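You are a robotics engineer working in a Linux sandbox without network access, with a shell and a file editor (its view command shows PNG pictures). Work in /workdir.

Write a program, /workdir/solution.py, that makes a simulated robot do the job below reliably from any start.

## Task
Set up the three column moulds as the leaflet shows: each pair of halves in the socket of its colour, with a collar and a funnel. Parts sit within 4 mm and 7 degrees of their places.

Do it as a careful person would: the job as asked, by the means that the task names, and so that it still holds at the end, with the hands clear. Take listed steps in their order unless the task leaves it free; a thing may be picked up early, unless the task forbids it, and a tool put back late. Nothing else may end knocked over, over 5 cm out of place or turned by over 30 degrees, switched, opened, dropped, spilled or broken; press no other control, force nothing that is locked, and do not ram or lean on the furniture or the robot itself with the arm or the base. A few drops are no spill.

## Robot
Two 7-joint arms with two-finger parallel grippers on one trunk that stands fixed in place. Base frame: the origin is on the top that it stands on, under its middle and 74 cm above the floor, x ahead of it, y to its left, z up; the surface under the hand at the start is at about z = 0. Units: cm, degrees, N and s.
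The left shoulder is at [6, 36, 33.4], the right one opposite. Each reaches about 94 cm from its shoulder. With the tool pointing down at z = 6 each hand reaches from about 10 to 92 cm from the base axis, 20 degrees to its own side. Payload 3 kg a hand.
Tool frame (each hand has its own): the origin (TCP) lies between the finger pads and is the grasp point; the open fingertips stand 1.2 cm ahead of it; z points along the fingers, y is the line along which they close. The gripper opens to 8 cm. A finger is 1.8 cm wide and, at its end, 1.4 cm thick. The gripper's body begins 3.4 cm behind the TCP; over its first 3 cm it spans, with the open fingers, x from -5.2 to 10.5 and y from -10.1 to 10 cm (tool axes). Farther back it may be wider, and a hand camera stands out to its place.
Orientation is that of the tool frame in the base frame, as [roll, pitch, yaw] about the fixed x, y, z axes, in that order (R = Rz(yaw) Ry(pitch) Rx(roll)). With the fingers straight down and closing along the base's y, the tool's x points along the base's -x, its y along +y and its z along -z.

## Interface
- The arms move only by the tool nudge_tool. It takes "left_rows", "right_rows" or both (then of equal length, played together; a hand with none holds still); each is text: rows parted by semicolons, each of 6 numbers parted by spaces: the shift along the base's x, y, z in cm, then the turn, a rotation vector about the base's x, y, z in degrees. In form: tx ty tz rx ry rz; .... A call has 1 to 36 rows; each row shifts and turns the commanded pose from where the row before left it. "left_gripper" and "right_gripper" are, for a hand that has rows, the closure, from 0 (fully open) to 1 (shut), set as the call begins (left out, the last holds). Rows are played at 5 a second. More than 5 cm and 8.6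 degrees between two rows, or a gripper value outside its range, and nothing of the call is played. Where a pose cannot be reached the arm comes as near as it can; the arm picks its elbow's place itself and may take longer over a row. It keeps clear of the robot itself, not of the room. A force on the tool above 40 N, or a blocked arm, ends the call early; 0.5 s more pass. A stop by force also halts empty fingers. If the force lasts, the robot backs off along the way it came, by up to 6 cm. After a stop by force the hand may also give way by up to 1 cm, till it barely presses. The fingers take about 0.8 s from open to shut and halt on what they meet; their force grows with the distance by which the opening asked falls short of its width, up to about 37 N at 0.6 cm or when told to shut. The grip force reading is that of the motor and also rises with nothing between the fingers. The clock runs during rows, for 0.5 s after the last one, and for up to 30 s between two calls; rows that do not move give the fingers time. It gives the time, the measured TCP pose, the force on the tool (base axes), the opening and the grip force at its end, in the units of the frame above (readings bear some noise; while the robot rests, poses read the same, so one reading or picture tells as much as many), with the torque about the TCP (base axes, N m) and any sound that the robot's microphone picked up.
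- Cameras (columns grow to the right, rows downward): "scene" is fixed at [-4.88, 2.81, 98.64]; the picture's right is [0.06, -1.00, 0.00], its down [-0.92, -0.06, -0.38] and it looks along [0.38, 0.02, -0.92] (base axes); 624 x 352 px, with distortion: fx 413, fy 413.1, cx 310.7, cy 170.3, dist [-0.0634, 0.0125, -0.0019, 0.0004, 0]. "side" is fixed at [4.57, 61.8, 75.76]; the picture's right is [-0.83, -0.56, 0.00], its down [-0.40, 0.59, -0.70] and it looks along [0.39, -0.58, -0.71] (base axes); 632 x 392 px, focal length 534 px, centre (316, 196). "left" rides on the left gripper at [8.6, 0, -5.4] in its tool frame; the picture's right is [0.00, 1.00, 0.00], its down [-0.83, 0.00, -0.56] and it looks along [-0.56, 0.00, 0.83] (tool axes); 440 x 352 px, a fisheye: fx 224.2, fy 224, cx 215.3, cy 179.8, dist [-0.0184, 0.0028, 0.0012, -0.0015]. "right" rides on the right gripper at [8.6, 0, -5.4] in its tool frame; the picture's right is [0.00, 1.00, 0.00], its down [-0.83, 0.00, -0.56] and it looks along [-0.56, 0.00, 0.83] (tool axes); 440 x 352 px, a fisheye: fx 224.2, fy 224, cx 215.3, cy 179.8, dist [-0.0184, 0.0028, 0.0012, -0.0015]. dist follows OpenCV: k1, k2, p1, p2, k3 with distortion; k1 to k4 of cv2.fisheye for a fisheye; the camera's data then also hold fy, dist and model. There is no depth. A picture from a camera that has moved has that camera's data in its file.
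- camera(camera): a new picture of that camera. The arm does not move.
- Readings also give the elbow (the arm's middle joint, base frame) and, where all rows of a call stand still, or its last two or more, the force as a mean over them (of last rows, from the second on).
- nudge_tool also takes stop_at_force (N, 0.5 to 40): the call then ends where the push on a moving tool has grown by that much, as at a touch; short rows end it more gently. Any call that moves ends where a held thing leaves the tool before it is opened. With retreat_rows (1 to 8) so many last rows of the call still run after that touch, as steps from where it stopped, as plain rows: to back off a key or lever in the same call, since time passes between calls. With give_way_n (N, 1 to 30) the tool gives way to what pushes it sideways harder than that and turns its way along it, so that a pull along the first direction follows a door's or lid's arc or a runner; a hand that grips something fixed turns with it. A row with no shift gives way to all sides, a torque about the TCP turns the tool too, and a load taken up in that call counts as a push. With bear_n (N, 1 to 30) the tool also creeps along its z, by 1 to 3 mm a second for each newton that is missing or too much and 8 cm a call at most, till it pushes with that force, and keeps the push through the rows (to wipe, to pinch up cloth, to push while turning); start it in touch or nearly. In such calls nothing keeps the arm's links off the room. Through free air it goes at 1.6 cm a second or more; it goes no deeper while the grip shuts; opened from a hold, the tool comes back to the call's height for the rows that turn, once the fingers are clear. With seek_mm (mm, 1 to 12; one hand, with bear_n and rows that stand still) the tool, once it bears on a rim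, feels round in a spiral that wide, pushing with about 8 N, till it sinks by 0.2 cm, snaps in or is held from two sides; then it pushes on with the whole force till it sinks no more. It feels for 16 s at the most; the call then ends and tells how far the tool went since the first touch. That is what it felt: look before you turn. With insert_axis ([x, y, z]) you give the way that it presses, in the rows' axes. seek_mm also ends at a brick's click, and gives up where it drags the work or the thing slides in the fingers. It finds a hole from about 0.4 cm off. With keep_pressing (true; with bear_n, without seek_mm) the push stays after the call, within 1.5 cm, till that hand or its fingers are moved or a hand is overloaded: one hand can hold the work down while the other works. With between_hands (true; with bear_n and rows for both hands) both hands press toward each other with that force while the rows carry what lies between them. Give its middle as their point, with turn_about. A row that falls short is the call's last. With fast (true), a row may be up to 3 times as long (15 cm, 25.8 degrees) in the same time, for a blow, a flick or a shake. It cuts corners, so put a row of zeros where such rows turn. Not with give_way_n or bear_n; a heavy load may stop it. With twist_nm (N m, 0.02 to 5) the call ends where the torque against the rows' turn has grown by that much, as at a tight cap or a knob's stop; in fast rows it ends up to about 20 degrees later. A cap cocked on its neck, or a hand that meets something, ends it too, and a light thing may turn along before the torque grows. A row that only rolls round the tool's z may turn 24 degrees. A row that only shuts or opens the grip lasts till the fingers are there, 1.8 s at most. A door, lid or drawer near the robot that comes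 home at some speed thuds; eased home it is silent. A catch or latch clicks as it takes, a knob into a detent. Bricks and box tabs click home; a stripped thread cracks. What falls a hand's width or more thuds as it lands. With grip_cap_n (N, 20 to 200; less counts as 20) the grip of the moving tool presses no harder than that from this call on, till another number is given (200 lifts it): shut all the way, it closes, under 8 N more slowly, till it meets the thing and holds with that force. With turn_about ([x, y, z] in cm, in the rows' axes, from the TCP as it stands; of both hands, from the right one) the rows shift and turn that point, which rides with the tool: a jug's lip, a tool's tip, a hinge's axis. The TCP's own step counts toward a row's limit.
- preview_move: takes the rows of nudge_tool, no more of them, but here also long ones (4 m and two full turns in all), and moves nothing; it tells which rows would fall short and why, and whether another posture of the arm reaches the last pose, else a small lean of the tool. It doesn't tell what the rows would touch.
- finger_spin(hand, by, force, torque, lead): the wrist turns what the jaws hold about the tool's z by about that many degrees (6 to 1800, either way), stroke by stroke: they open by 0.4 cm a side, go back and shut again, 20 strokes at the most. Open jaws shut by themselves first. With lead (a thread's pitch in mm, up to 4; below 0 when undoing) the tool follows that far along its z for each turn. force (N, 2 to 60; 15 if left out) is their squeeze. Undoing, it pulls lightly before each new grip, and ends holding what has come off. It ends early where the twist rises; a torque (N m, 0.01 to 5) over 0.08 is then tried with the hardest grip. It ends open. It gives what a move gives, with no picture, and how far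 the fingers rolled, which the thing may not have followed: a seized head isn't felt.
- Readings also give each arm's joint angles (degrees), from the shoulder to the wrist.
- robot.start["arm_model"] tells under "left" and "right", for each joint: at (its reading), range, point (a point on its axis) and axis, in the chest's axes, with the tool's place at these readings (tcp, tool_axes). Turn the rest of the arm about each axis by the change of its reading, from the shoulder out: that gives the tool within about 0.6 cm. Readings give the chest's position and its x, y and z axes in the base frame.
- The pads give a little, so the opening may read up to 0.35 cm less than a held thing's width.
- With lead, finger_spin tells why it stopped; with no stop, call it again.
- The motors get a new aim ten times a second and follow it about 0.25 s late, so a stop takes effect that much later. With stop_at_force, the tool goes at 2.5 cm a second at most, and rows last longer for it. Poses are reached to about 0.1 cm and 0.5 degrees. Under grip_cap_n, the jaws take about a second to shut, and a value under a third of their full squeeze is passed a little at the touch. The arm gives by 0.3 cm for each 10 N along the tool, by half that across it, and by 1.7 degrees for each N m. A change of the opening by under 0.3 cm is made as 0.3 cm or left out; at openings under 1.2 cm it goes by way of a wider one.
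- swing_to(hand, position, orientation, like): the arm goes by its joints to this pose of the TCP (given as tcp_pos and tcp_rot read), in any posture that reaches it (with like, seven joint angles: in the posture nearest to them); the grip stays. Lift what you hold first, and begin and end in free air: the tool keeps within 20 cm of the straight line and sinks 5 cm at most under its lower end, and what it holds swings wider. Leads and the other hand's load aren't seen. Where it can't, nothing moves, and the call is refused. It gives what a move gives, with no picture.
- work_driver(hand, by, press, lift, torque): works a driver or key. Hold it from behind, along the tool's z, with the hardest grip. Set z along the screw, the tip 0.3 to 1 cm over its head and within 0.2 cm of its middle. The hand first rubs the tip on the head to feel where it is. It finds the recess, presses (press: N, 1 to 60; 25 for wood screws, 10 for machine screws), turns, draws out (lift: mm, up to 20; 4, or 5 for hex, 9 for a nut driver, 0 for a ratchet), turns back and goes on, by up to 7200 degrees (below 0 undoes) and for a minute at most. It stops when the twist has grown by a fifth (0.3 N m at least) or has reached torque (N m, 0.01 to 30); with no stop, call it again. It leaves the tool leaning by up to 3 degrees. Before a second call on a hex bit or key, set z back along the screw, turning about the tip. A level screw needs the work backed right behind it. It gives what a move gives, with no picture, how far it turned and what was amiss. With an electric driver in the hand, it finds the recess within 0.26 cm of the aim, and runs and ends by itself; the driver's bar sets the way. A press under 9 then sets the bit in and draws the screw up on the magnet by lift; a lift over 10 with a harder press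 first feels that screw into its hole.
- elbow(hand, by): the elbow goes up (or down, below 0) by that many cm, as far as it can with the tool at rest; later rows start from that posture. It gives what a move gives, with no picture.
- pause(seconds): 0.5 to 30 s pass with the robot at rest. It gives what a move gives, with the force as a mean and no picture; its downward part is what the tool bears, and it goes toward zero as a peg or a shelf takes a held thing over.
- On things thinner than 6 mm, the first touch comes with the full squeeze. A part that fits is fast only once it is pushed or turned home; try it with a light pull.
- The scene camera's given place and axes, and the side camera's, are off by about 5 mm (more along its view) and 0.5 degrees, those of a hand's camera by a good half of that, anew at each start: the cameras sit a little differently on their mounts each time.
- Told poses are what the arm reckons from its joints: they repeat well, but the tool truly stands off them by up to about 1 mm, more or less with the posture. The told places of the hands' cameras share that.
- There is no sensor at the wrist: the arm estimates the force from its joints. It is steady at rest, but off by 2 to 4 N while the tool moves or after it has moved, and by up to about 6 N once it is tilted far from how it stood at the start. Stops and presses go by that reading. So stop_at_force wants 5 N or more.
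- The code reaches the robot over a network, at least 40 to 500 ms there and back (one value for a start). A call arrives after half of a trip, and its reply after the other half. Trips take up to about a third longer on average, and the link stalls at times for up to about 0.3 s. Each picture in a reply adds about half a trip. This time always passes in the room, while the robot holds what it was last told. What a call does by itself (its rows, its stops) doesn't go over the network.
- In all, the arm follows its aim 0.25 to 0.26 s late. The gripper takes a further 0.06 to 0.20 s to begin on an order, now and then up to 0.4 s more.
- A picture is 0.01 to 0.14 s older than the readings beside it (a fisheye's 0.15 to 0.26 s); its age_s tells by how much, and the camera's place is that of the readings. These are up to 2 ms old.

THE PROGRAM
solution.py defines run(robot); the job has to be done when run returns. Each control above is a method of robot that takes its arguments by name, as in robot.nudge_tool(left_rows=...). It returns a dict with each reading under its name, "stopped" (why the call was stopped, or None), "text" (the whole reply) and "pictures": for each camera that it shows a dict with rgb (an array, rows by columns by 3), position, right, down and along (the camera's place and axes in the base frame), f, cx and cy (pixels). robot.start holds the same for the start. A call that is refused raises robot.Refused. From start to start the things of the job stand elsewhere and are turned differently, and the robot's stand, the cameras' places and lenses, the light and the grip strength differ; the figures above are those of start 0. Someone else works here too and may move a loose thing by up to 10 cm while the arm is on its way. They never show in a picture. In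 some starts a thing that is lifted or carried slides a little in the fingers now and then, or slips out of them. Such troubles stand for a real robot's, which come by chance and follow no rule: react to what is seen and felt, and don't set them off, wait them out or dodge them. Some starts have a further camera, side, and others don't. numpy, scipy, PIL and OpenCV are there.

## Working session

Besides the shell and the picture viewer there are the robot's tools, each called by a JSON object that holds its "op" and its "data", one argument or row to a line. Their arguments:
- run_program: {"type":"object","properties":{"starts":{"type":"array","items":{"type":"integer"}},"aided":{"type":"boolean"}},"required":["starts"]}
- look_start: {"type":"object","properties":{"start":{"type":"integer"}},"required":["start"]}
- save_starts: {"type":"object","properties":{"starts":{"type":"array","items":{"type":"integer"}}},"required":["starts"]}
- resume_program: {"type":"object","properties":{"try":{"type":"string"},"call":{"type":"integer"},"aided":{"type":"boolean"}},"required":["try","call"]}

Start 0 reads:
time_s: 0.0
left_tcp_pos: [49.25, 31.1, 34.03]
left_tcp_rot: [180.0, 0.0, -180.0]
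left_ft_force: [0.0, 0.0, 0.0]
left_moment: [0.0, 0.0, 0.0]
left_finger_gap: 8.0
left_grasp_force: 0.2
left_joint angles: [-0.6, -19.9, 6.6, 138.4, 2.6, 61.3, 4.4]
left_elbow: [3.0, 35.01, 65.9]
right_tcp_pos: [50.6, -12.61, 27.24]
right_tcp_rot: [-180.0, 0.0, -179.9]
right_ft_force: [0.0, 0.0, 0.0]
right_moment: [0.0, 0.0, 0.0]
right_finger_gap: 8.0
right_grasp_force: 0.1
right_joint angles: [22.7, -3.4, 4.9, 131.9, 0.3, 51.5, 27.4]
right_elbow: [11.6, -32.91, 65.4]
chest position: [-0.0, 0.02, 33.4]
chest axes: [[1.0, 0.0004, 0.0], [-0.0004, 1.0, 0.0], [0.0, 0.0, 1.0]]
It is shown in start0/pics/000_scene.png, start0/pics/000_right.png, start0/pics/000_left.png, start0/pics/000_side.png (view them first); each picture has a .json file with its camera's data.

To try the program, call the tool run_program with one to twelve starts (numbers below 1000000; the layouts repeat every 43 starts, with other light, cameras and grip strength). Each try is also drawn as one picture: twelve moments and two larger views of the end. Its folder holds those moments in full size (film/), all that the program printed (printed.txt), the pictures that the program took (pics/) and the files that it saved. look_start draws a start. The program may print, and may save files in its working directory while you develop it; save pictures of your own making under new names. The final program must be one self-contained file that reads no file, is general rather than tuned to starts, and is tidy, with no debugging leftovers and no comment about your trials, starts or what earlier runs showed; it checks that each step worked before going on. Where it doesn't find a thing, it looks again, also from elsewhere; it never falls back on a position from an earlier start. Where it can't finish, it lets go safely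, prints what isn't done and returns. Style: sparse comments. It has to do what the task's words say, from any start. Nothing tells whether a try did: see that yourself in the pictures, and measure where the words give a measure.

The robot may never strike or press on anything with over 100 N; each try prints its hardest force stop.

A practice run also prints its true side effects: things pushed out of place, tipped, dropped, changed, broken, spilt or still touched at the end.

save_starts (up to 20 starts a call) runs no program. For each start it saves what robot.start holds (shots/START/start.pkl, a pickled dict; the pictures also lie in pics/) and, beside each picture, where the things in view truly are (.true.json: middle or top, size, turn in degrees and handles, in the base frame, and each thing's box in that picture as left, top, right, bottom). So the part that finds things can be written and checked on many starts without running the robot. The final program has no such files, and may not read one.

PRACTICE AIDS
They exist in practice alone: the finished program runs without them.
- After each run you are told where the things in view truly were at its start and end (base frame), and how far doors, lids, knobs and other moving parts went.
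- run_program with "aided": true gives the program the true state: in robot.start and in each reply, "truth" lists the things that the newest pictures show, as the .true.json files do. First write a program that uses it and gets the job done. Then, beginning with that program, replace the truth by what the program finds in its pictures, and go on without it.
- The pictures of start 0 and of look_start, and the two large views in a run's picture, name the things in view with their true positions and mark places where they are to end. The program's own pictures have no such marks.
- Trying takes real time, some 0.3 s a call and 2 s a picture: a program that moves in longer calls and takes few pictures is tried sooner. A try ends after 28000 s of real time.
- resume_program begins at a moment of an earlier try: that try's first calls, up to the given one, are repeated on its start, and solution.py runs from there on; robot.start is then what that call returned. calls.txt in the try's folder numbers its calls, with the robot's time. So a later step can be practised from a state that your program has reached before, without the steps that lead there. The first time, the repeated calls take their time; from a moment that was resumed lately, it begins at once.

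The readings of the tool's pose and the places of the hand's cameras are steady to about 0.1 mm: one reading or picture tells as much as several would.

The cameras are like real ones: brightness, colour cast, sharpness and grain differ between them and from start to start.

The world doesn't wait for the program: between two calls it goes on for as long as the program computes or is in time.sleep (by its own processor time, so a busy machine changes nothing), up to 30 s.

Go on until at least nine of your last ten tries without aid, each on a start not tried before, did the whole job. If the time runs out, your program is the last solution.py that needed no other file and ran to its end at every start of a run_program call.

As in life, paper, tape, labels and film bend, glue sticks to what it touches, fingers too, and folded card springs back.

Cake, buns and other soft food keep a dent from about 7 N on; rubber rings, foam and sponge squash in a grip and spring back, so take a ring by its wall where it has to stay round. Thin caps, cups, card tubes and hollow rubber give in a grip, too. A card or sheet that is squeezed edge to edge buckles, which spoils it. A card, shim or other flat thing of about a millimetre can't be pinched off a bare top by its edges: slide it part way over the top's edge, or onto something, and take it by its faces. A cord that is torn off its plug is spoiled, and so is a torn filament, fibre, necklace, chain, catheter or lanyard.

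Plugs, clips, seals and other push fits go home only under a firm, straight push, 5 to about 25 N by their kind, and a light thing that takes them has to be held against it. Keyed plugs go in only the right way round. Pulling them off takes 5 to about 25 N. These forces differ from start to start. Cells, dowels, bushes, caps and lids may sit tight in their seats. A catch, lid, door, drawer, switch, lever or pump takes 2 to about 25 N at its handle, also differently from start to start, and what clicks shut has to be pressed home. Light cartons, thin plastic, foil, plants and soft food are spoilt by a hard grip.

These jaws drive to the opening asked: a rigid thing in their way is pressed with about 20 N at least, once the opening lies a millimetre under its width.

```bash
cd /workdir; ls -laR . | head -60; cat start0/pics/*.json; nproc; free -g; python3 -c "import cv2, scipy, numpy, sys; print(cv2.__version__, scipy.__version__, numpy.__version__, sys.version)"
```

```text
.:
total 16
drwxr-xr-x  4 agent agent 4096 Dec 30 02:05 .
drwxr-xr-x 22 root  root  4096 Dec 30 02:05 ..
drwxr-xr-x  2 agent agent 4096 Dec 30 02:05 pics
drwxr-xr-x  3 agent agent 4096 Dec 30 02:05 start0

./pics:
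total 8
drwxr-xr-x 2 agent agent 4096 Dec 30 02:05 .
drwxr-xr-x 4 agent agent 4096 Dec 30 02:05 ..

./start0:
total 12
drwxr-xr-x 3 agent agent 4096 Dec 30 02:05 .
drwxr-xr-x 4 agent agent 4096 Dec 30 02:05 ..
drwxr-xr-x 2 agent agent 4096 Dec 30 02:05 pics

./start0/pics:
total 1260
drwxr-xr-x 2 agent agent   4096 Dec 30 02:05 .
drwxr-xr-x 3 agent agent   4096 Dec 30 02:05 ..
-rw-r--r-- 1 agent agent    270 Jan  1  1970 000_left.json
-rw-r--r-- 1 agent agent 239385 Jan  1  1970 000_left.png
-rw-r--r-- 1 agent agent    272 Jan  1  1970 000_right.json
-rw-r--r-- 1 agent agent 257096 Jan  1  1970 000_right.png
-rw-r--r-- 1 agent agent    273 Jan  1  1970 000_scene.json
-rw-r--r-- 1 agent agent 358193 Jan  1  1970 000_scene.png
-rw-r--r-- 1 agent agent    192 Jan  1  1970 000_side.json
-rw-r--r-- 1 agent agent 404157 Jan  1  1970 000_side.png
{"position": [40.67, 31.09, 39.38], "right": [0.0001, 1.0, -0.0009], "down": [0.8265, 0.0004, 0.5628], "along": [0.5628, -0.0008, -0.8265], "f": 224.2, "cx": 215.3, "cy": 179.8, "fy": 224.0, "dist": [-0.0184, 0.0028, 0.0012, -0.0015], "model": "fisheye", "age_s": 0.211}{"position": [42.04, -12.65, 32.76], "right": [-0.0002, 1.0, -0.0009], "down": [0.8269, 0.0007, 0.5624], "along": [0.5624, -0.0006, -0.8269], "f": 224.2, "cx": 215.3, "cy": 179.8, "fy": 224.0, "dist": [-0.0184, 0.0028, 0.0012, -0.0015], "model": "fisheye", "age_s": 0.165}{"position": [-4.88, 2.81, 98.64], "right": [0.0619, -0.9981, 0.0], "down": [-0.9218, -0.0572, -0.3834], "along": [0.3826, 0.0238, -0.9236], "f": 413.0, "cx": 310.7, "cy": 170.3, "fy": 413.1, "dist": [-0.0634, 0.0125, -0.0019, 0.0004, 0], "model": "radial", "age_s": 0.104}{"position": [4.57, 61.8, 75.76], "right": [-0.8269, -0.5623, 0.0], "down": [-0.4008, 0.5894, -0.7014], "along": [0.3944, -0.58, -0.7127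], "f": 533.8, "cx": 316.0, "cy": 196.0, "age_s": 0.103}2
               total        used        free      shared  buff/cache   available
Mem:               3           0           3           0           0           3
Swap:              0           0           0
4.12.0 1.16.1 2.3.5 3.13.15 (main, Aug  5 2026, 12:25:43) [GCC 15.3.0]
```

View /workdir/start0/pics/000_scene.png

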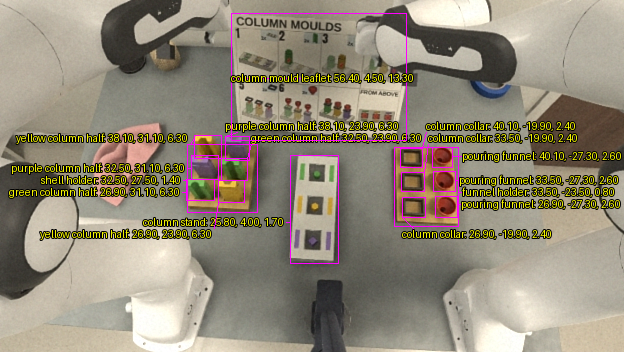

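View /workdir/start0/pics/000_right.png

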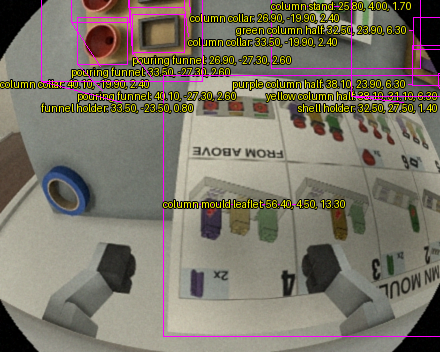

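View /workdir/start0/pics/000_left.png

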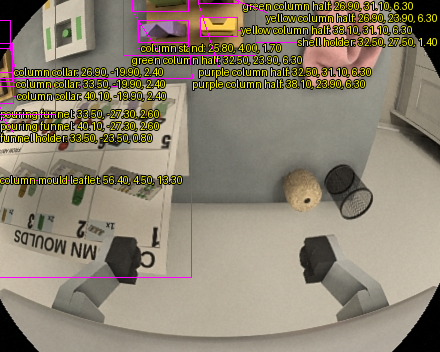

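View /workdir/start0/pics/000_side.png

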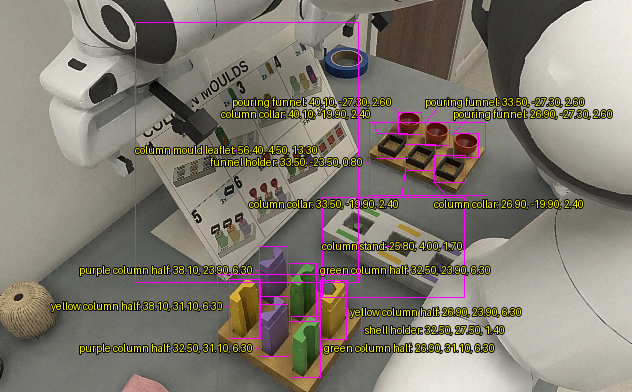

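{"op": "save_starts", "data": {
  "starts": [0,1,2,3,4,5,6,7,8,9,10,11,12,13,14,15,16,17,18,19]
}}

```text
shots/0: start.pkl, pics/000_scene.true.json, pics/000_right.true.json, pics/000_left.true.json, pics/000_side.true.json
shots/1: start.pkl, pics/000_scene.true.json, pics/000_right.true.json, pics/000_left.true.json, pics/000_side.true.json
shots/2: start.pkl, pics/000_scene.true.json, pics/000_right.true.json, pics/000_left.true.json, pics/000_side.true.json
shots/3: start.pkl, pics/000_scene.true.json, pics/000_right.true.json, pics/000_left.true.json, pics/000_side.true.json
shots/4: start.pkl, pics/000_scene.true.json, pics/000_right.true.json, pics/000_left.true.json, pics/000_side.true.json
shots/5: start.pkl, pics/000_scene.true.json, pics/000_right.true.json, pics/000_left.true.json, pics/000_side.true.json
shots/6: start.pkl, pics/000_scene.true.json, pics/000_right.true.json, pics/000_left.true.json, pics/000_side.true.json
shots/7: start.pkl, pics/000_scene.true.json, pics/000_right.true.json, pics/000_left.true.json, pics/000_side.true.json
shots/8: start.pkl, pics/000_scene.true.json, pics/000_right.true.json, pics/000_left.true.json, pics/000_side.true.json
shots/9: start.pkl, pics/000_scene.true.json, pics/000_right.true.json, pics/000_left.true.json, pics/000_side.true.json
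shots/10: start.pkl, pics/000_scene.true.json, pics/000_right.true.json, pics/000_left.true.json, pics/000_side.true.json
shots/11: start.pkl, pics/000_scene.true.json, pics/000_right.true.json, pics/000_left.true.json, pics/000_side.true.json
shots/12: start.pkl, pics/000_scene.true.json, pics/000_right.true.json, pics/000_left.true.json, pics/000_side.true.json
shots/13: start.pkl, pics/000_scene.true.json, pics/000_right.true.json, pics/000_left.true.json, pics/000_side.true.json
shots/14: start.pkl, pics/000_scene.true.json, pics/000_right.true.json, pics/000_left.true.json, pics/000_side.true.json
shots/15: start.pkl, pics/000_scene.true.json, pics/000_right.true.json, pics/000_left.true.json, pics/000_side.true.json
shots/16: start.pkl, pics/000_scene.true.json, pics/000_right.true.json, pics/000_left.true.json, pics/000_side.true.json
shots/17: start.pkl, pics/000_scene.true.json, pics/000_right.true.json, pics/000_left.true.json, pics/000_side.true.json
shots/18: start.pkl, pics/000_scene.true.json, pics/000_right.true.json, pics/000_left.true.json, pics/000_side.true.json
shots/19: start.pkl, pics/000_scene.true.json, pics/000_right.true.json, pics/000_left.true.json, pics/000_side.true.json
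```

{"op": "look_start", "data": {
  "start": 1
}}

```text
time_s: 0.0
left_tcp_pos: [65.35, 24.64, 30.85]
left_tcp_rot: [-180.0, 0.0, 180.0]
left_ft_force: [0.0, 0.0, 0.0]
left_moment: [0.0, 0.0, 0.0]
left_finger_gap: 8.0
left_grasp_force: 0.1
left_joint angles: [6.2, 10.8, 4.9, 108.1, -1.1, 61.1, 11.6]
left_elbow: [19.8, 33.8, 62.91]
right_tcp_pos: [50.46, -23.09, 29.3]
right_tcp_rot: [-180.0, 0.0, 180.0]
right_ft_force: [0.0, 0.0, 0.0]
right_moment: [0.0, 0.0, 0.0]
right_finger_gap: 8.0
right_grasp_force: 0.1
right_joint angles: [9.5, -11.9, 6.6, 138.0, 1.7, 53.8, 14.9]
right_elbow: [7.39, -34.79, 66.03]
chest position: [-0.0, -0.0, 33.4]
chest axes: [[1.0, 0.0004, 0.0], [-0.0004, 1.0, 0.0], [0.0, 0.0, 1.0]]
pictures: runs/002_start1/pics/000_scene.png, runs/002_start1/pics/000_right.png, runs/002_start1/pics/000_left.png, runs/002_start1/pics/000_side.png
```

{"op": "save_starts", "data": {
  "starts": [20,21,22,23,24,25,26,27,28,29,30,31,32,33,34,35,36,37,38,39]
}}

```text
shots/20: start.pkl, pics/000_scene.true.json, pics/000_right.true.json, pics/000_left.true.json, pics/000_side.true.json
shots/21: start.pkl, pics/000_scene.true.json, pics/000_right.true.json, pics/000_left.true.json, pics/000_side.true.json
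shots/22: start.pkl, pics/000_scene.true.json, pics/000_right.true.json, pics/000_left.true.json, pics/000_side.true.json
shots/23: start.pkl, pics/000_scene.true.json, pics/000_right.true.json, pics/000_left.true.json, pics/000_side.true.json
shots/24: start.pkl, pics/000_scene.true.json, pics/000_right.true.json, pics/000_left.true.json, pics/000_side.true.json
shots/25: start.pkl, pics/000_scene.true.json, pics/000_right.true.json, pics/000_left.true.json, pics/000_side.true.json
shots/26: start.pkl, pics/000_scene.true.json, pics/000_right.true.json, pics/000_left.true.json, pics/000_side.true.json
shots/27: start.pkl, pics/000_scene.true.json, pics/000_right.true.json, pics/000_left.true.json, pics/000_side.true.json
shots/28: start.pkl, pics/000_scene.true.json, pics/000_right.true.json, pics/000_left.true.json, pics/000_side.true.json
shots/29: start.pkl, pics/000_scene.true.json, pics/000_right.true.json, pics/000_left.true.json, pics/000_side.true.json
shots/30: start.pkl, pics/000_scene.true.json, pics/000_right.true.json, pics/000_left.true.json, pics/000_side.true.json
shots/31: start.pkl, pics/000_scene.true.json, pics/000_right.true.json, pics/000_left.true.json, pics/000_side.true.json
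shots/32: start.pkl, pics/000_scene.true.json, pics/000_right.true.json, pics/000_left.true.json, pics/000_side.true.json
shots/33: start.pkl, pics/000_scene.true.json, pics/000_right.true.json, pics/000_left.true.json, pics/000_side.true.json
shots/34: start.pkl, pics/000_scene.true.json, pics/000_right.true.json, pics/000_left.true.json, pics/000_side.true.json
shots/35: start.pkl, pics/000_scene.true.json, pics/000_right.true.json, pics/000_left.true.json, pics/000_side.true.json
shots/36: start.pkl, pics/000_scene.true.json, pics/000_right.true.json, pics/000_left.true.json, pics/000_side.true.json
shots/37: start.pkl, pics/000_scene.true.json, pics/000_right.true.json, pics/000_left.true.json, pics/000_side.true.json
shots/38: start.pkl, pics/000_scene.true.json, pics/000_right.true.json, pics/000_left.true.json, pics/000_side.true.json
shots/39: start.pkl, pics/000_scene.true.json, pics/000_right.true.json, pics/000_left.true.json, pics/000_side.true.json
```

```bash
cd /workdir; ls shots/0 shots/0/pics; cat shots/0/pics/000_scene.true.json; python3 -c "
import pickle
s=pickle.load(open('shots/0/start.pkl','rb'))
for k,v in s.items():
    if k=='pictures':
        for c,p in v.items(): print(c,{a:(b if a!='rgb' else b.shape) for a,b in p.items()})
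    else: print(k,repr(v))
"
```

```text
shots/0:
pics
start.pkl

shots/0/pics:
000_left.json
000_left.png
000_left.true.json
000_right.json
000_right.png
000_right.true.json
000_scene.json
000_scene.png
000_scene.true.json
000_side.json
000_side.png
000_side.true.json
{"time_s": 0.0, "things": [{"name": "column stand", "centre": [25.8, 4.0, 1.7], "size": [26.0, 10.0, 3.4], "yaw": 180.0, "tilt": 0, "foot_top_z": [0.0, 3.4], "box": [290, 155, 338, 263]}, {"name": "green column half", "centre": [26.9, 31.1, 6.3], "size": [4.4, 1.8, 11.0], "yaw": -90.0, "tilt": 0, "foot_top_z": [0.8, 11.8], "box": [186, 179, 214, 200]}, {"name": "green column half", "centre": [32.5, 23.9, 6.3], "size": [4.4, 1.8, 11.0], "yaw": -90.0, "tilt": 0, "foot_top_z": [0.8, 11.8], "box": [221, 158, 247, 180]}, {"name": "column collar", "centre": [26.9, -19.9, 2.4], "size": [5.1, 4.3, 1.6], "yaw": -90.0, "tilt": 0, "foot_top_z": [1.6, 3.2], "box": [402, 197, 425, 217]}, {"name": "pouring funnel", "centre": [26.9, -27.3, 2.6], "size": [4.8, 4.6, 4.5], "yaw": 90.0, "tilt": 0, "foot_top_z": [0.3, 4.8], "box": [435, 196, 457, 217]}, {"name": "yellow column half", "centre": [26.9, 23.9, 6.3], "size": [4.4, 1.8, 11.0], "yaw": 90.0, "tilt": 0, "foot_top_z": [0.8, 11.8], "box": [218, 180, 244, 202]}, {"name": "yellow column half", "centre": [38.1, 31.1, 6.3], "size": [4.4, 1.8, 11.0], "yaw": -90.0, "tilt": 0, "foot_top_z": [0.8, 11.8], "box": [194, 135, 221, 158]}, {"name": "column collar", "centre": [33.5, -19.9, 2.4], "size": [5.1, 4.3, 1.6], "yaw": -90.0, "tilt": 0, "foot_top_z": [1.6, 3.2], "box": [401, 172, 424, 191]}, {"name": "pouring funnel", "centre": [33.5, -27.3, 2.6], "size": [4.8, 4.6, 4.5], "yaw": 90.0, "tilt": 0, "foot_top_z": [0.3, 4.8], "box": [433, 171, 455, 191]}, {"name": "purple column half",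 "centre": [32.5, 31.1, 6.3], "size": [4.4, 1.8, 11.0], "yaw": 90.0, "tilt": 0, "foot_top_z": [0.8, 11.8], "box": [191, 155, 218, 179]}, {"name": "purple column half", "centre": [38.1, 23.9, 6.3], "size": [4.4, 1.8, 11.0], "yaw": 90.0, "tilt": 0, "foot_top_z": [0.8, 11.8], "box": [225, 136, 249, 160]}, {"name": "column collar", "centre": [40.1, -19.9, 2.4], "size": [5.1, 4.3, 1.6], "yaw": -90.0, "tilt": 0, "foot_top_z": [1.6, 3.2], "box": [400, 148, 422, 167]}, {"name": "pouring funnel", "centre": [40.1, -27.3, 2.6], "size": [4.8, 4.6, 4.5], "yaw": 90.0, "tilt": 0, "foot_top_z": [0.3, 4.8], "box": [432, 147, 452, 167]}, {"name": "column mould leaflet", "centre": [56.4, 4.5, 13.3], "size": [42.0, 19.3, 26.5], "yaw": -92.0, "tilt": 0, "foot_top_z": [0.0, 26.5], "box": [231, 13, 406, 140]}, {"name": "funnel holder", "centre": [33.5, -23.5, 0.8], "size": [15.0, 20.0, 1.6], "yaw": -90.0, "tilt": 0, "foot_top_z": [0.0, 1.6], "box": [394, 147, 458, 226]}, {"name": "shell holder", "centre": [32.5, 27.5, 1.4], "size": [15.0, 17.0, 2.8], "yaw": -90.0, "tilt": 0, "foot_top_z": [0.0, 2.8], "box": [187, 144, 257, 212]}]}stopped None
text 'time_s: 0.0\nleft_tcp_pos: [49.25, 31.1, 34.03]\nleft_tcp_rot: [180.0, 0.0, -180.0]\nleft_ft_force: [0.0, 0.0, 0.0]\nleft_moment: [0.0, 0.0, 0.0]\nleft_finger_gap: 8.0\nleft_grasp_force: 0.2\nleft_joint angles: [-0.6, -19.9, 6.6, 138.4, 2.6, 61.3, 4.4]\nleft_elbow: [3.0, 35.01, 65.9]\nright_tcp_pos: [50.6, -12.61, 27.24]\nright_tcp_rot: [-180.0, 0.0, -179.9]\nright_ft_force: [0.0, 0.0, 0.0]\nright_moment: [0.0, 0.0, 0.0]\nright_finger_gap: 8.0\nright_grasp_force: 0.1\nright_joint angles: [22.7, -3.4, 4.9, 131.9, 0.3, 51.5, 27.4]\nright_elbow: [11.6, -32.91, 65.4]\nchest position: [-0.0, 0.02, 33.4]\nchest axes: [[1.0, 0.0004, 0.0], [-0.0004, 1.0, 0.0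], [0.0, 0.0, 1.0]]'
time_s 0.0
left_tcp_pos [49.25, 31.1, 34.03]
left_tcp_rot [180.0, 0.0, -180.0]
left_ft_force [0.0, 0.0, 0.0]
left_moment [0.0, 0.0, 0.0]
left_finger_gap 8.0
left_grasp_force 0.2
left_joint angles [-0.6, -19.9, 6.6, 138.4, 2.6, 61.3, 4.4]
left_elbow [3.0, 35.01, 65.9]
right_tcp_pos [50.6, -12.61, 27.24]
right_tcp_rot [-180.0, 0.0, -179.9]
right_ft_force [0.0, 0.0, 0.0]
right_moment [0.0, 0.0, 0.0]
right_finger_gap 8.0
right_grasp_force 0.1
right_joint angles [22.7, -3.4, 4.9, 131.9, 0.3, 51.5, 27.4]
right_elbow [11.6, -32.91, 65.4]
chest position [-0.0, 0.02, 33.4]
chest axes [[1.0, 0.0004, 0.0], [-0.0004, 1.0, 0.0], [0.0, 0.0, 1.0]]
scene {'position': array([-4.88,  2.81, 98.64]), 'right': array([ 0.0619, -0.9981,  0.    ]), 'down': array([-0.9218, -0.0572, -0.3834]), 'along': array([ 0.3826,  0.0238, -0.9236]), 'f': 413.0, 'cx': 310.7, 'cy': 170.3, 'fy': 413.1, 'dist': array([-0.0634,  0.0125, -0.0019,  0.0004,  0.    ]), 'model': 'radial', 'age_s': 0.104, 'rgb': (352, 624, 3)}
right {'position': array([ 42.04, -12.65,  32.76]), 'right': array([-2.e-04,  1.e+00, -9.e-04]), 'down': array([8.269e-01, 7.000e-04, 5.624e-01]), 'along': array([ 5.624e-01, -6.000e-04, -8.269e-01]), 'f': 224.2, 'cx': 215.3, 'cy': 179.8, 'fy': 224.0, 'dist': array([-0.0184,  0.0028,  0.0012, -0.0015]), 'model': 'fisheye', 'age_s': 0.165, 'rgb': (352, 440, 3)}
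left {'position': array([40.67, 31.09, 39.38]), 'right': array([ 1.e-04,  1.e+00, -9.e-04]), 'down': array([8.265e-01, 4.000e-04, 5.628e-01]), 'along': array([ 5.628e-01, -8.000e-04, -8.265e-01]), 'f': 224.2, 'cx': 215.3, 'cy': 179.8, 'fy': 224.0, 'dist': array([-0.0184,  0.0028,  0.0012, -0.0015]), 'model': 'fisheye', 'age_s': 0.211, 'rgb': (352, 440, 3)}
side {'position': array([ 4.57, 61.8 , 75.76]), 'right': array([-0.8269, -0.5623,  0.    ]), 'down': array([-0.4008,  0.5894, -0.7014]), 'along': array([ 0.3944, -0.58  , -0.7127]), 'f': 533.8, 'cx': 316.0, 'cy': 196.0, 'age_s': 0.103, 'rgb': (392, 632, 3)}
arm_model {'left': {'at': [-0.63, -19.89, 6.64, 138.43, 2.58, 61.33, 4.38], 'range': [[-164.0, 164.0], [-99.0, 99.0], [-164.0, 164.0], [6.0, 174.0], [-164.0, 164.0], [-33.0, 179.0], [-209.0, 119.0]], 'point': [[6.0, 36.0, 0.0], [6.0, 36.0, 0.0], [-4.75, 35.88, 29.72], [2.97, 35.01, 32.51], [40.48, 31.76, 21.33], [40.48, 31.76, 21.33], [49.26, 31.09, 10.64]], 'axis': [[0.0, 0.0, -1.0], [-0.011, 0.9999, 0.0], [0.3401, 0.0037, -0.9404], [0.0978, 0.9944, 0.0393], [-0.8751, 0.0671, 0.4793], [0.0763, 0.9971, -0.0003], [-0.0005, 0.0003, 1.0]], 'slides': [False, False, False, False, False, False, False], 'tcp': [49.27, 31.09, 0.64], 'tool_axes': [[-1.0, 0.0, -0.0005], [0.0, 1.0, -0.0003], [0.0005, -0.0003, -1.0]]}, 'right': {'at': [22.74, -3.39, 4.89, 131.91, 0.34, 51.48, 27.39], 'range': [[-164.0, 164.0], [-99.0, 99.0], [-164.0, 164.0], [6.0, 174.0], [-164.0, 164.0], [-33.0, 179.0], [-209.0, 119.0]], 'point': [[6.0, -36.0, 0.0], [6.0, -36.0, 0.0], [4.28, -36.72, 31.55], [11.57, -32.9, 32.03], [42.78, -16.67, 14.57], [42.78, -16.67, 14.57], [50.59, -12.62, 3.86]], 'axis': [[0.0, 0.0, 1.0], [-0.3866, 0.9222, 0.0], [-0.0545, -0.0229, 0.9983], [-0.4637, 0.886, -0.005], [0.6945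, 0.3599, -0.623], [-0.4604, 0.8877, -0.0004], [0.0, -0.0005, -1.0]], 'slides': [False, False, False, False, False, False, False], 'tcp': [50.59, -12.63, -6.14], 'tool_axes': [[-1.0, -0.0005, 0.0], [-0.0005, 1.0, -0.0005], [0.0, -0.0005, -1.0]]}}
```

{"op": "save_starts", "data": {
  "starts": [40,41,42,43,44,45,46,47,48,49,50,51,52,53,54,55,56,57,58,59]
}}

```text
shots/40: start.pkl, pics/000_scene.true.json, pics/000_right.true.json, pics/000_left.true.json, pics/000_side.true.json
shots/41: start.pkl, pics/000_scene.true.json, pics/000_right.true.json, pics/000_left.true.json, pics/000_side.true.json
shots/42: start.pkl, pics/000_scene.true.json, pics/000_right.true.json, pics/000_left.true.json, pics/000_side.true.json
shots/43: start.pkl, pics/000_scene.true.json, pics/000_right.true.json, pics/000_left.true.json, pics/000_side.true.json
shots/44: start.pkl, pics/000_scene.true.json, pics/000_right.true.json, pics/000_left.true.json, pics/000_side.true.json
shots/45: start.pkl, pics/000_scene.true.json, pics/000_right.true.json, pics/000_left.true.json, pics/000_side.true.json
shots/46: start.pkl, pics/000_scene.true.json, pics/000_right.true.json, pics/000_left.true.json, pics/000_side.true.json
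shots/47: start.pkl, pics/000_scene.true.json, pics/000_right.true.json, pics/000_left.true.json, pics/000_side.true.json
shots/48: start.pkl, pics/000_scene.true.json, pics/000_right.true.json, pics/000_left.true.json, pics/000_side.true.json
shots/49: start.pkl, pics/000_scene.true.json, pics/000_right.true.json, pics/000_left.true.json, pics/000_side.true.json
shots/50: start.pkl, pics/000_scene.true.json, pics/000_right.true.json, pics/000_left.true.json, pics/000_side.true.json
shots/51: start.pkl, pics/000_scene.true.json, pics/000_right.true.json, pics/000_left.true.json, pics/000_side.true.json
shots/52: start.pkl, pics/000_scene.true.json, pics/000_right.true.json, pics/000_left.true.json, pics/000_side.true.json
shots/53: start.pkl, pics/000_scene.true.json, pics/000_right.true.json, pics/000_left.true.json, pics/000_side.true.json
shots/54: start.pkl, pics/000_scene.true.json, pics/000_right.true.json, pics/000_left.true.json, pics/000_side.true.json
shots/55: start.pkl, pics/000_scene.true.json, pics/000_right.true.json, pics/000_left.true.json, pics/000_side.true.json
shots/56: start.pkl, pics/000_scene.true.json, pics/000_right.true.json, pics/000_left.true.json, pics/000_side.true.json
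shots/57: start.pkl, pics/000_scene.true.json, pics/000_right.true.json, pics/000_left.true.json, pics/000_side.true.json
shots/58: start.pkl, pics/000_scene.true.json, pics/000_right.true.json, pics/000_left.true.json, pics/000_side.true.json
shots/59: start.pkl, pics/000_scene.true.json, pics/000_right.true.json, pics/000_left.true.json, pics/000_side.true.json
```

```bash
cd /workdir; mkdir -p dev tmp; cat > dev/ov.py <<'E'
import pickle,json,glob,numpy as np,cv2
for s in range(60):
    try: st=pickle.load(open(f'shots/{s}/start.pkl','rb'))
    except Exception: continue
    th={}
    for f in glob.glob(f'shots/{s}/pics/*.true.json'):
        for t in json.load(open(f))['things']:
            th[(t['name'],tuple(t['centre']))]=t
    o=[]
    for k,t in th.items():
        if t['name'] in('column stand','shell holder','funnel holder','column mould leaflet'):
            o.append(f"{t['name'].split()[-2][:3]}{t['name'].split()[-1][:2]} {t['centre'][:2]} {t['yaw']}")
    print(s,len(th),sorted(o),list(st['pictures'])[3:],st['left_tcp_pos'],st['right_tcp_pos'])
E
python3 dev/ov.py
python3 - <<'E'
import pickle,cv2,numpy as np
s=pickle.load(open('/workdir/shots/0/start.pkl','rb'))
im=s['pictures']['scene']['rgb'][:,:,::-1]
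cv2.imwrite('/workdir/tmp/a.png',cv2.resize(im[0:280,170:470],None,fx=4,fy=4,interpolation=cv2.INTER_CUBIC))
im=s['pictures']['side']['rgb'][:,:,::-1]
cv2.imwrite('/workdir/tmp/b.png',cv2.resize(im[20:392,120:500],None,fx=3,fy=3,interpolation=cv2.INTER_CUBIC))
E
```

```text
0 16 ['colst [25.8, 4.0] 180.0', 'funho [33.5, -23.5] -90.0', 'moule [56.4, 4.5] -92.0', 'sheho [32.5, 27.5] -90.0'] ['side'] [49.25, 31.1, 34.03] [50.6, -12.61, 27.24]
1 16 ['colst [26.1, -0.5] 87.0', 'funho [33.5, -28.5] -90.0', 'moule [58.7, -4.9] -89.0'] ['side'] [65.35, 24.64, 30.85] [50.46, -23.09, 29.3]
2 16 ['colst [33.2, -1.5] -124.0', 'moule [58.3, -4.1] -86.0'] ['side'] [62.27, 23.7, 33.34] [59.12, -25.01, 32.01]
3 16 ['colst [31.4, 12.9] 21.0', 'moule [57.9, 11.6] -91.0', 'sheho [32.5, 32.5] -90.0'] ['side'] [53.22, 35.13, 35.22] [59.47, -11.19, 34.73]
4 16 ['colst [27.8, 3.9] 146.0', 'moule [57.9, 11.6] -97.0', 'sheho [32.5, 32.5] -90.0'] ['side'] [47.62, 33.17, 34.45] [65.77, -16.14, 35.33]
5 16 ['colst [28.4, 0.8] 16.0', 'funho [33.5, -28.5] -90.0', 'moule [57.1, -8.9] -95.0'] ['side'] [56.18, 25.8, 33.43] [51.87, -28.92, 34.08]
6 16 ['colst [20.6, 6.0] 3.0', 'moule [51.8, -0.6] -93.0', 'sheho [27.5, 32.5] -90.0'] ['side'] [48.16, 39.92, 27.43] [62.63, -8.07, 26.36]
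7 16 ['colst [24.9, -0.9] -106.0', 'funho [28.5, -28.5] -90.0', 'moule [53.9, -3.8] -94.0'] ['side'] [58.59, 23.98, 32.22] [50.39, -24.41, 24.94]
8 16 ['colst [29.2, 10.8] -25.0', 'moule [58.5, 11.3] -84.0', 'sheho [32.5, 37.5] -90.0'] ['side'] [45.73, 49.22, 30.15] [57.45, -4.12, 24.83]
9 16 ['colst [29.0, 14.1] 120.0', 'funho [33.5, -13.3] -87.0', 'moule [58.2, 12.9] -92.0', 'sheho [32.5, 37.5] -90.0'] ['side'] [47.75, 47.26, 34.91] [48.45, 2.06, 25.13]
10 16 ['colst [23.2, -0.9] 44.0', 'moule [47.2, 3.8] -90.0'] ['side'] [50.63, 32.1, 33.91] [57.36, -35.97, 24.06]
11 16 ['colst [26.2, -8.2] -174.0', 'funho [33.5, -27.9] -89.0', 'moule [57.4, -6.1] -95.0', 'sheho [32.5, 22.5] -90.0'] ['side'] [50.02, 13.78, 32.33] [50.26, -34.68, 33.65]
12 16 ['colst [27.9, -1.8] -5.0', 'moule [53.7, 3.3] -89.0'] ['side'] [58.22, 25.18, 33.19] [57.32, -36.01, 24.11]
13 16 ['colst [26.7, -2.1] -18.0', 'funho [28.5, -23.5] -90.0', 'moule [52.6, 5.3] -89.0'] ['side'] [59.89, 29.6, 34.77] [53.25, -17.44, 28.08]
14 16 ['colst [22.7, 3.7] 148.0', 'moule [52.8, 1.2] -90.0'] ['side'] [52.49, 45.68, 25.33] [57.36, -11.46, 34.47]
15 16 ['colst [29.2, 11.9] -70.0', 'moule [53.5, 6.3] -85.0', 'sheho [27.5, 37.5] -90.0'] ['side'] [48.65, 46.3, 32.5] [61.41, 2.13, 25.77]
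16 16 ['colst [27.9, 8.4] 112.0', 'moule [53.2, 11.6] -98.0', 'sheho [27.5, 32.5] -90.0'] ['side'] [45.45, 32.65, 30.24] [56.51, -7.71, 28.74]
17 16 ['colst [25.6, 13.4] -8.0', 'moule [58.7, 8.4] -86.0'] ['side'] [45.5, 49.44, 30.16] [58.89, -6.87, 25.03]
18 16 ['colst [22.7, 14.8] 14.0', 'moule [53.1, 9.0] -96.0', 'sheho [27.5, 37.5] -90.0'] ['side'] [38.66, 52.61, 25.47] [52.08, 4.01, 28.02]
19 16 ['colst [25.6, -1.2] -29.0', 'funho [28.5, -23.5] -90.0', 'moule [53.3, 2.9] -89.0'] ['side'] [49.63, 30.91, 29.2] [47.22, -11.1, 25.73]
20 16 ['colst [21.8, -2.4] 16.0', 'funho [28.5, -23.5] -90.0', 'moule [51.1, 6.6] -92.0'] ['side'] [53.68, 20.58, 31.02] [57.32, -36.02, 24.09]
21 16 ['colst [27.2, 0.5] -166.0', 'funho [33.0, -28.4] -89.0', 'moule [56.0, -6.7] -94.0', 'sheho [32.5, 22.5] -90.0'] ['side'] [47.98, 20.28, 30.98] [55.63, -24.2, 29.87]
22 16 ['colst [24.3, 14.9] -24.0', 'moule [53.4, 11.3] -95.0'] ['side'] [46.67, 49.73, 35.82] [59.3, 6.03, 33.07]
23 16 ['colst [23.7, -3.4] -121.0', 'funho [28.5, -28.5] -90.0', 'moule [53.3, -5.1] -93.0'] ['side'] [54.49, 12.93, 33.32] [54.62, -34.38, 25.91]
24 16 ['colst [30.3, -5.6] -22.0', 'funho [33.5, -28.5] -90.0', 'moule [57.1, -4.7] -86.0', 'sheho [32.5, 22.5] -90.0'] ['side'] [56.28, 16.82, 30.35] [49.44, -26.44, 28.38]
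25 16 ['colst [23.3, -0.3] 143.0', 'funho [28.5, -28.5] -90.0', 'moule [52.4, -10.6] -96.0'] ['side'] [58.38, 22.24, 29.96] [54.41, -20.76, 27.86]
26 16 ['colst [26.7, 8.2] -92.0', 'moule [56.3, 11.2] -89.0', 'sheho [32.5, 32.5] -90.0'] ['side'] [54.92, 39.58, 27.63] [59.78, -10.46, 34.23]
27 16 ['colst [36.7, -3.1] 107.0', 'funho [34.0, -28.8] -89.0', 'moule [57.8, -4.6] -90.0', 'sheho [32.5, 22.5] -90.0'] ['side'] [54.33, 15.48, 32.45] [50.47, -20.95, 28.43]
28 16 ['colst [29.2, -4.5] -4.0', 'moule [58.4, 6.9] -97.0', 'sheho [32.5, 27.5] -90.0'] ['side'] [57.41, 30.41, 27.35] [65.47, -23.6, 32.17]
29 16 ['colst [27.4, 3.6] 113.0', 'moule [57.5, 2.0] -90.0'] ['side'] [59.29, 35.12, 26.48] [49.6, -14.66, 31.5]
30 16 ['colst [28.1, 17.7] -1.0', 'moule [56.7, 3.5] -93.0', 'sheho [32.5, 37.5] -90.0'] ['side'] [42.68, 51.61, 33.0] [53.58, 3.64, 31.34]
31 16 ['colst [25.7, -0.6] 83.0', 'funho [33.2, -23.9] -88.0', 'moule [57.0, 1.6] -96.0'] ['side'] [55.95, 27.84, 35.75] [54.26, -22.88, 31.6]
32 16 ['colst [21.7, -0.9] -3.0', 'funho [28.5, -18.5] -90.0', 'moule [53.1, 1.1] -89.0'] ['side'] [51.72, 35.64, 34.43] [51.05, -15.04, 28.73]
33 16 ['colst [31.0, 6.2] -153.0', 'funho [33.1, -22.9] -89.0', 'moule [57.6, 0.2] -88.0', 'sheho [32.5, 27.5] -90.0'] ['side'] [49.4, 33.95, 30.35] [56.13, -18.74, 26.47]
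34 16 ['colst [28.7, 15.9] -166.0', 'moule [57.1, 15.4] -97.0', 'sheho [32.5, 37.5] -90.0'] ['side'] [47.58, 47.46, 28.5] [59.22, 0.57, 35.03]
35 16 ['colst [25.6, 1.9] 112.0', 'moule [47.5, 2.0] -90.0'] ['side'] [48.13, 28.24, 30.77] [57.29, -36.0, 24.05]
36 16 ['colst [23.1, 6.7] 173.0', 'moule [51.8, 0.6] -84.0', 'sheho [27.5, 27.5] -90.0'] ['side'] [47.03, 30.2, 31.03] [55.32, -8.65, 27.0]
37 16 ['colst [27.7, 5.5] -176.0', 'moule [53.2, 0.0] -91.0', 'sheho [27.5, 27.5] -90.0'] ['side'] [51.67, 33.09, 26.3] [52.13, -16.46, 27.53]
38 16 ['colst [28.0, -5.9] 146.0', 'moule [58.5, -16.3] -95.0', 'sheho [32.5, 22.5] -90.0'] ['side'] [50.47, 21.75, 31.17] [56.69, -34.39, 31.62]
39 16 ['colst [26.1, -7.8] 22.0', 'funho [33.5, -28.5] -90.0', 'moule [58.0, -0.2] -91.0'] ['side'] [62.85, 21.06, 28.53] [52.03, -29.02, 33.77]
40 16 ['colst [26.8, 8.4] 77.0', 'funho [28.5, -18.5] -90.0', 'moule [53.6, 0.2] -89.0'] ['side'] [51.99, 46.12, 33.98] [48.18, -5.43, 29.1]
41 16 ['colst [26.4, 15.8] -20.0', 'moule [56.6, 6.9] -88.0', 'sheho [32.5, 37.5] -90.0'] ['side'] [45.56, 49.58, 33.57] [61.27, -1.59, 34.87]
42 16 ['colst [23.8, 8.4] -154.0', 'moule [53.5, 7.8] -88.0', 'sheho [27.5, 32.5] -90.0'] ['side'] [46.26, 33.75, 31.27] [60.61, -4.36, 28.55]
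43 16 ['colst [25.8, 4.0] 180.0', 'moule [56.4, 4.5] -92.0', 'sheho [32.5, 27.5] -90.0'] ['side'] [50.79, 31.61, 27.14] [58.73, -18.48, 27.36]
44 16 ['colst [26.1, -0.5] 87.0', 'moule [58.7, -4.9] -89.0', 'sheho [32.5, 22.5] -90.0'] ['side'] [49.37, 23.94, 26.32] [59.18, -21.64, 32.3]
45 16 ['colst [33.2, -1.5] -124.0', 'moule [58.3, -4.1] -86.0', 'sheho [32.5, 22.5] -90.0'] ['side'] [50.7, 24.74, 27.31] [56.09, -28.48, 29.03]
46 16 ['colst [31.4, 12.8] 21.0', 'moule [57.9, 11.6] -91.0', 'sheho [32.5, 32.5] -90.0'] ['side'] [49.9, 35.42, 25.21] [56.76, -9.66, 33.18]
47 16 ['colst [27.8, 3.9] 146.0', 'funho [33.5, -18.5] -90.0', 'moule [57.9, 11.6] -97.0'] ['side'] [54.74, 42.41, 33.46] [47.81, -8.43, 25.64]
48 16 ['colst [28.4, 0.8] 16.0', 'funho [33.5, -28.5] -90.0', 'moule [57.1, -8.8] -95.0', 'sheho [32.5, 22.5] -90.0'] ['side'] [50.85, 22.73, 32.24] [56.87, -27.04, 28.72]
49 16 ['colst [20.5, 6.1] 3.0', 'moule [51.8, -0.6] -93.0'] ['side'] [51.99, 42.88, 28.29] [55.63, -6.4, 31.8]
50 16 ['colst [24.9, -0.9] -106.0', 'funho [28.5, -28.5] -90.0', 'moule [53.9, -3.8] -94.0'] ['side'] [60.83, 28.84, 33.27] [52.94, -24.14, 29.82]
51 16 ['colst [29.2, 10.8] -25.0', 'funho [34.6, -14.1] -85.0', 'moule [58.5, 11.3] -84.0', 'sheho [32.5, 37.5] -90.0'] ['side'] [43.35, 34.11, 35.08] [53.83, -5.04, 29.46]
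52 16 ['colst [29.0, 14.1] 120.0', 'moule [58.2, 12.9] -92.0', 'sheho [32.5, 37.5] -90.0'] ['side'] [37.28, 41.26, 26.05] [55.3, 3.47, 29.98]
53 16 ['colst [23.2, -0.9] 44.0'] ['side'] [58.76, 34.66, 32.34] [57.27, -36.04, 23.99]
54 16 ['colst [26.2, -8.2] -174.0', 'funho [33.5, -27.8] -89.0', 'moule [57.4, -6.1] -95.0'] ['side'] [61.34, 13.97, 30.68] [60.15, -31.87, 29.23]
55 16 ['colst [27.9, -1.8] -5.0', 'moule [53.7, 3.3] -89.0', 'sheho [27.5, 27.5] -90.0'] ['side'] [49.95, 25.32, 25.71] [57.31, -35.99, 25.61]
56 16 ['colst [26.7, -2.1] -18.0', 'funho [28.5, -23.5] -90.0', 'moule [52.6, 5.3] -89.0', 'sheho [27.8, 26.5] -81.0'] ['side'] [45.87, 24.28, 34.91] [51.47, -14.6, 31.23]
57 16 ['colst [22.7, 3.7] 148.0', 'moule [52.8, 1.2] -90.0', 'sheho [27.5, 32.5] -90.0'] ['side'] [44.57, 34.04, 33.82] [58.73, -8.6, 32.42]
58 16 ['colst [29.2, 11.9] -70.0', 'moule [53.5, 6.3] -85.0'] ['side'] [46.72, 50.78, 30.64] [57.94, 4.93, 29.37]
59 16 ['colst [27.9, 8.4] 112.0', 'moule [53.2, 11.6] -98.0'] ['side'] [52.38, 41.99, 28.52] [51.54, -7.84, 25.26]
```

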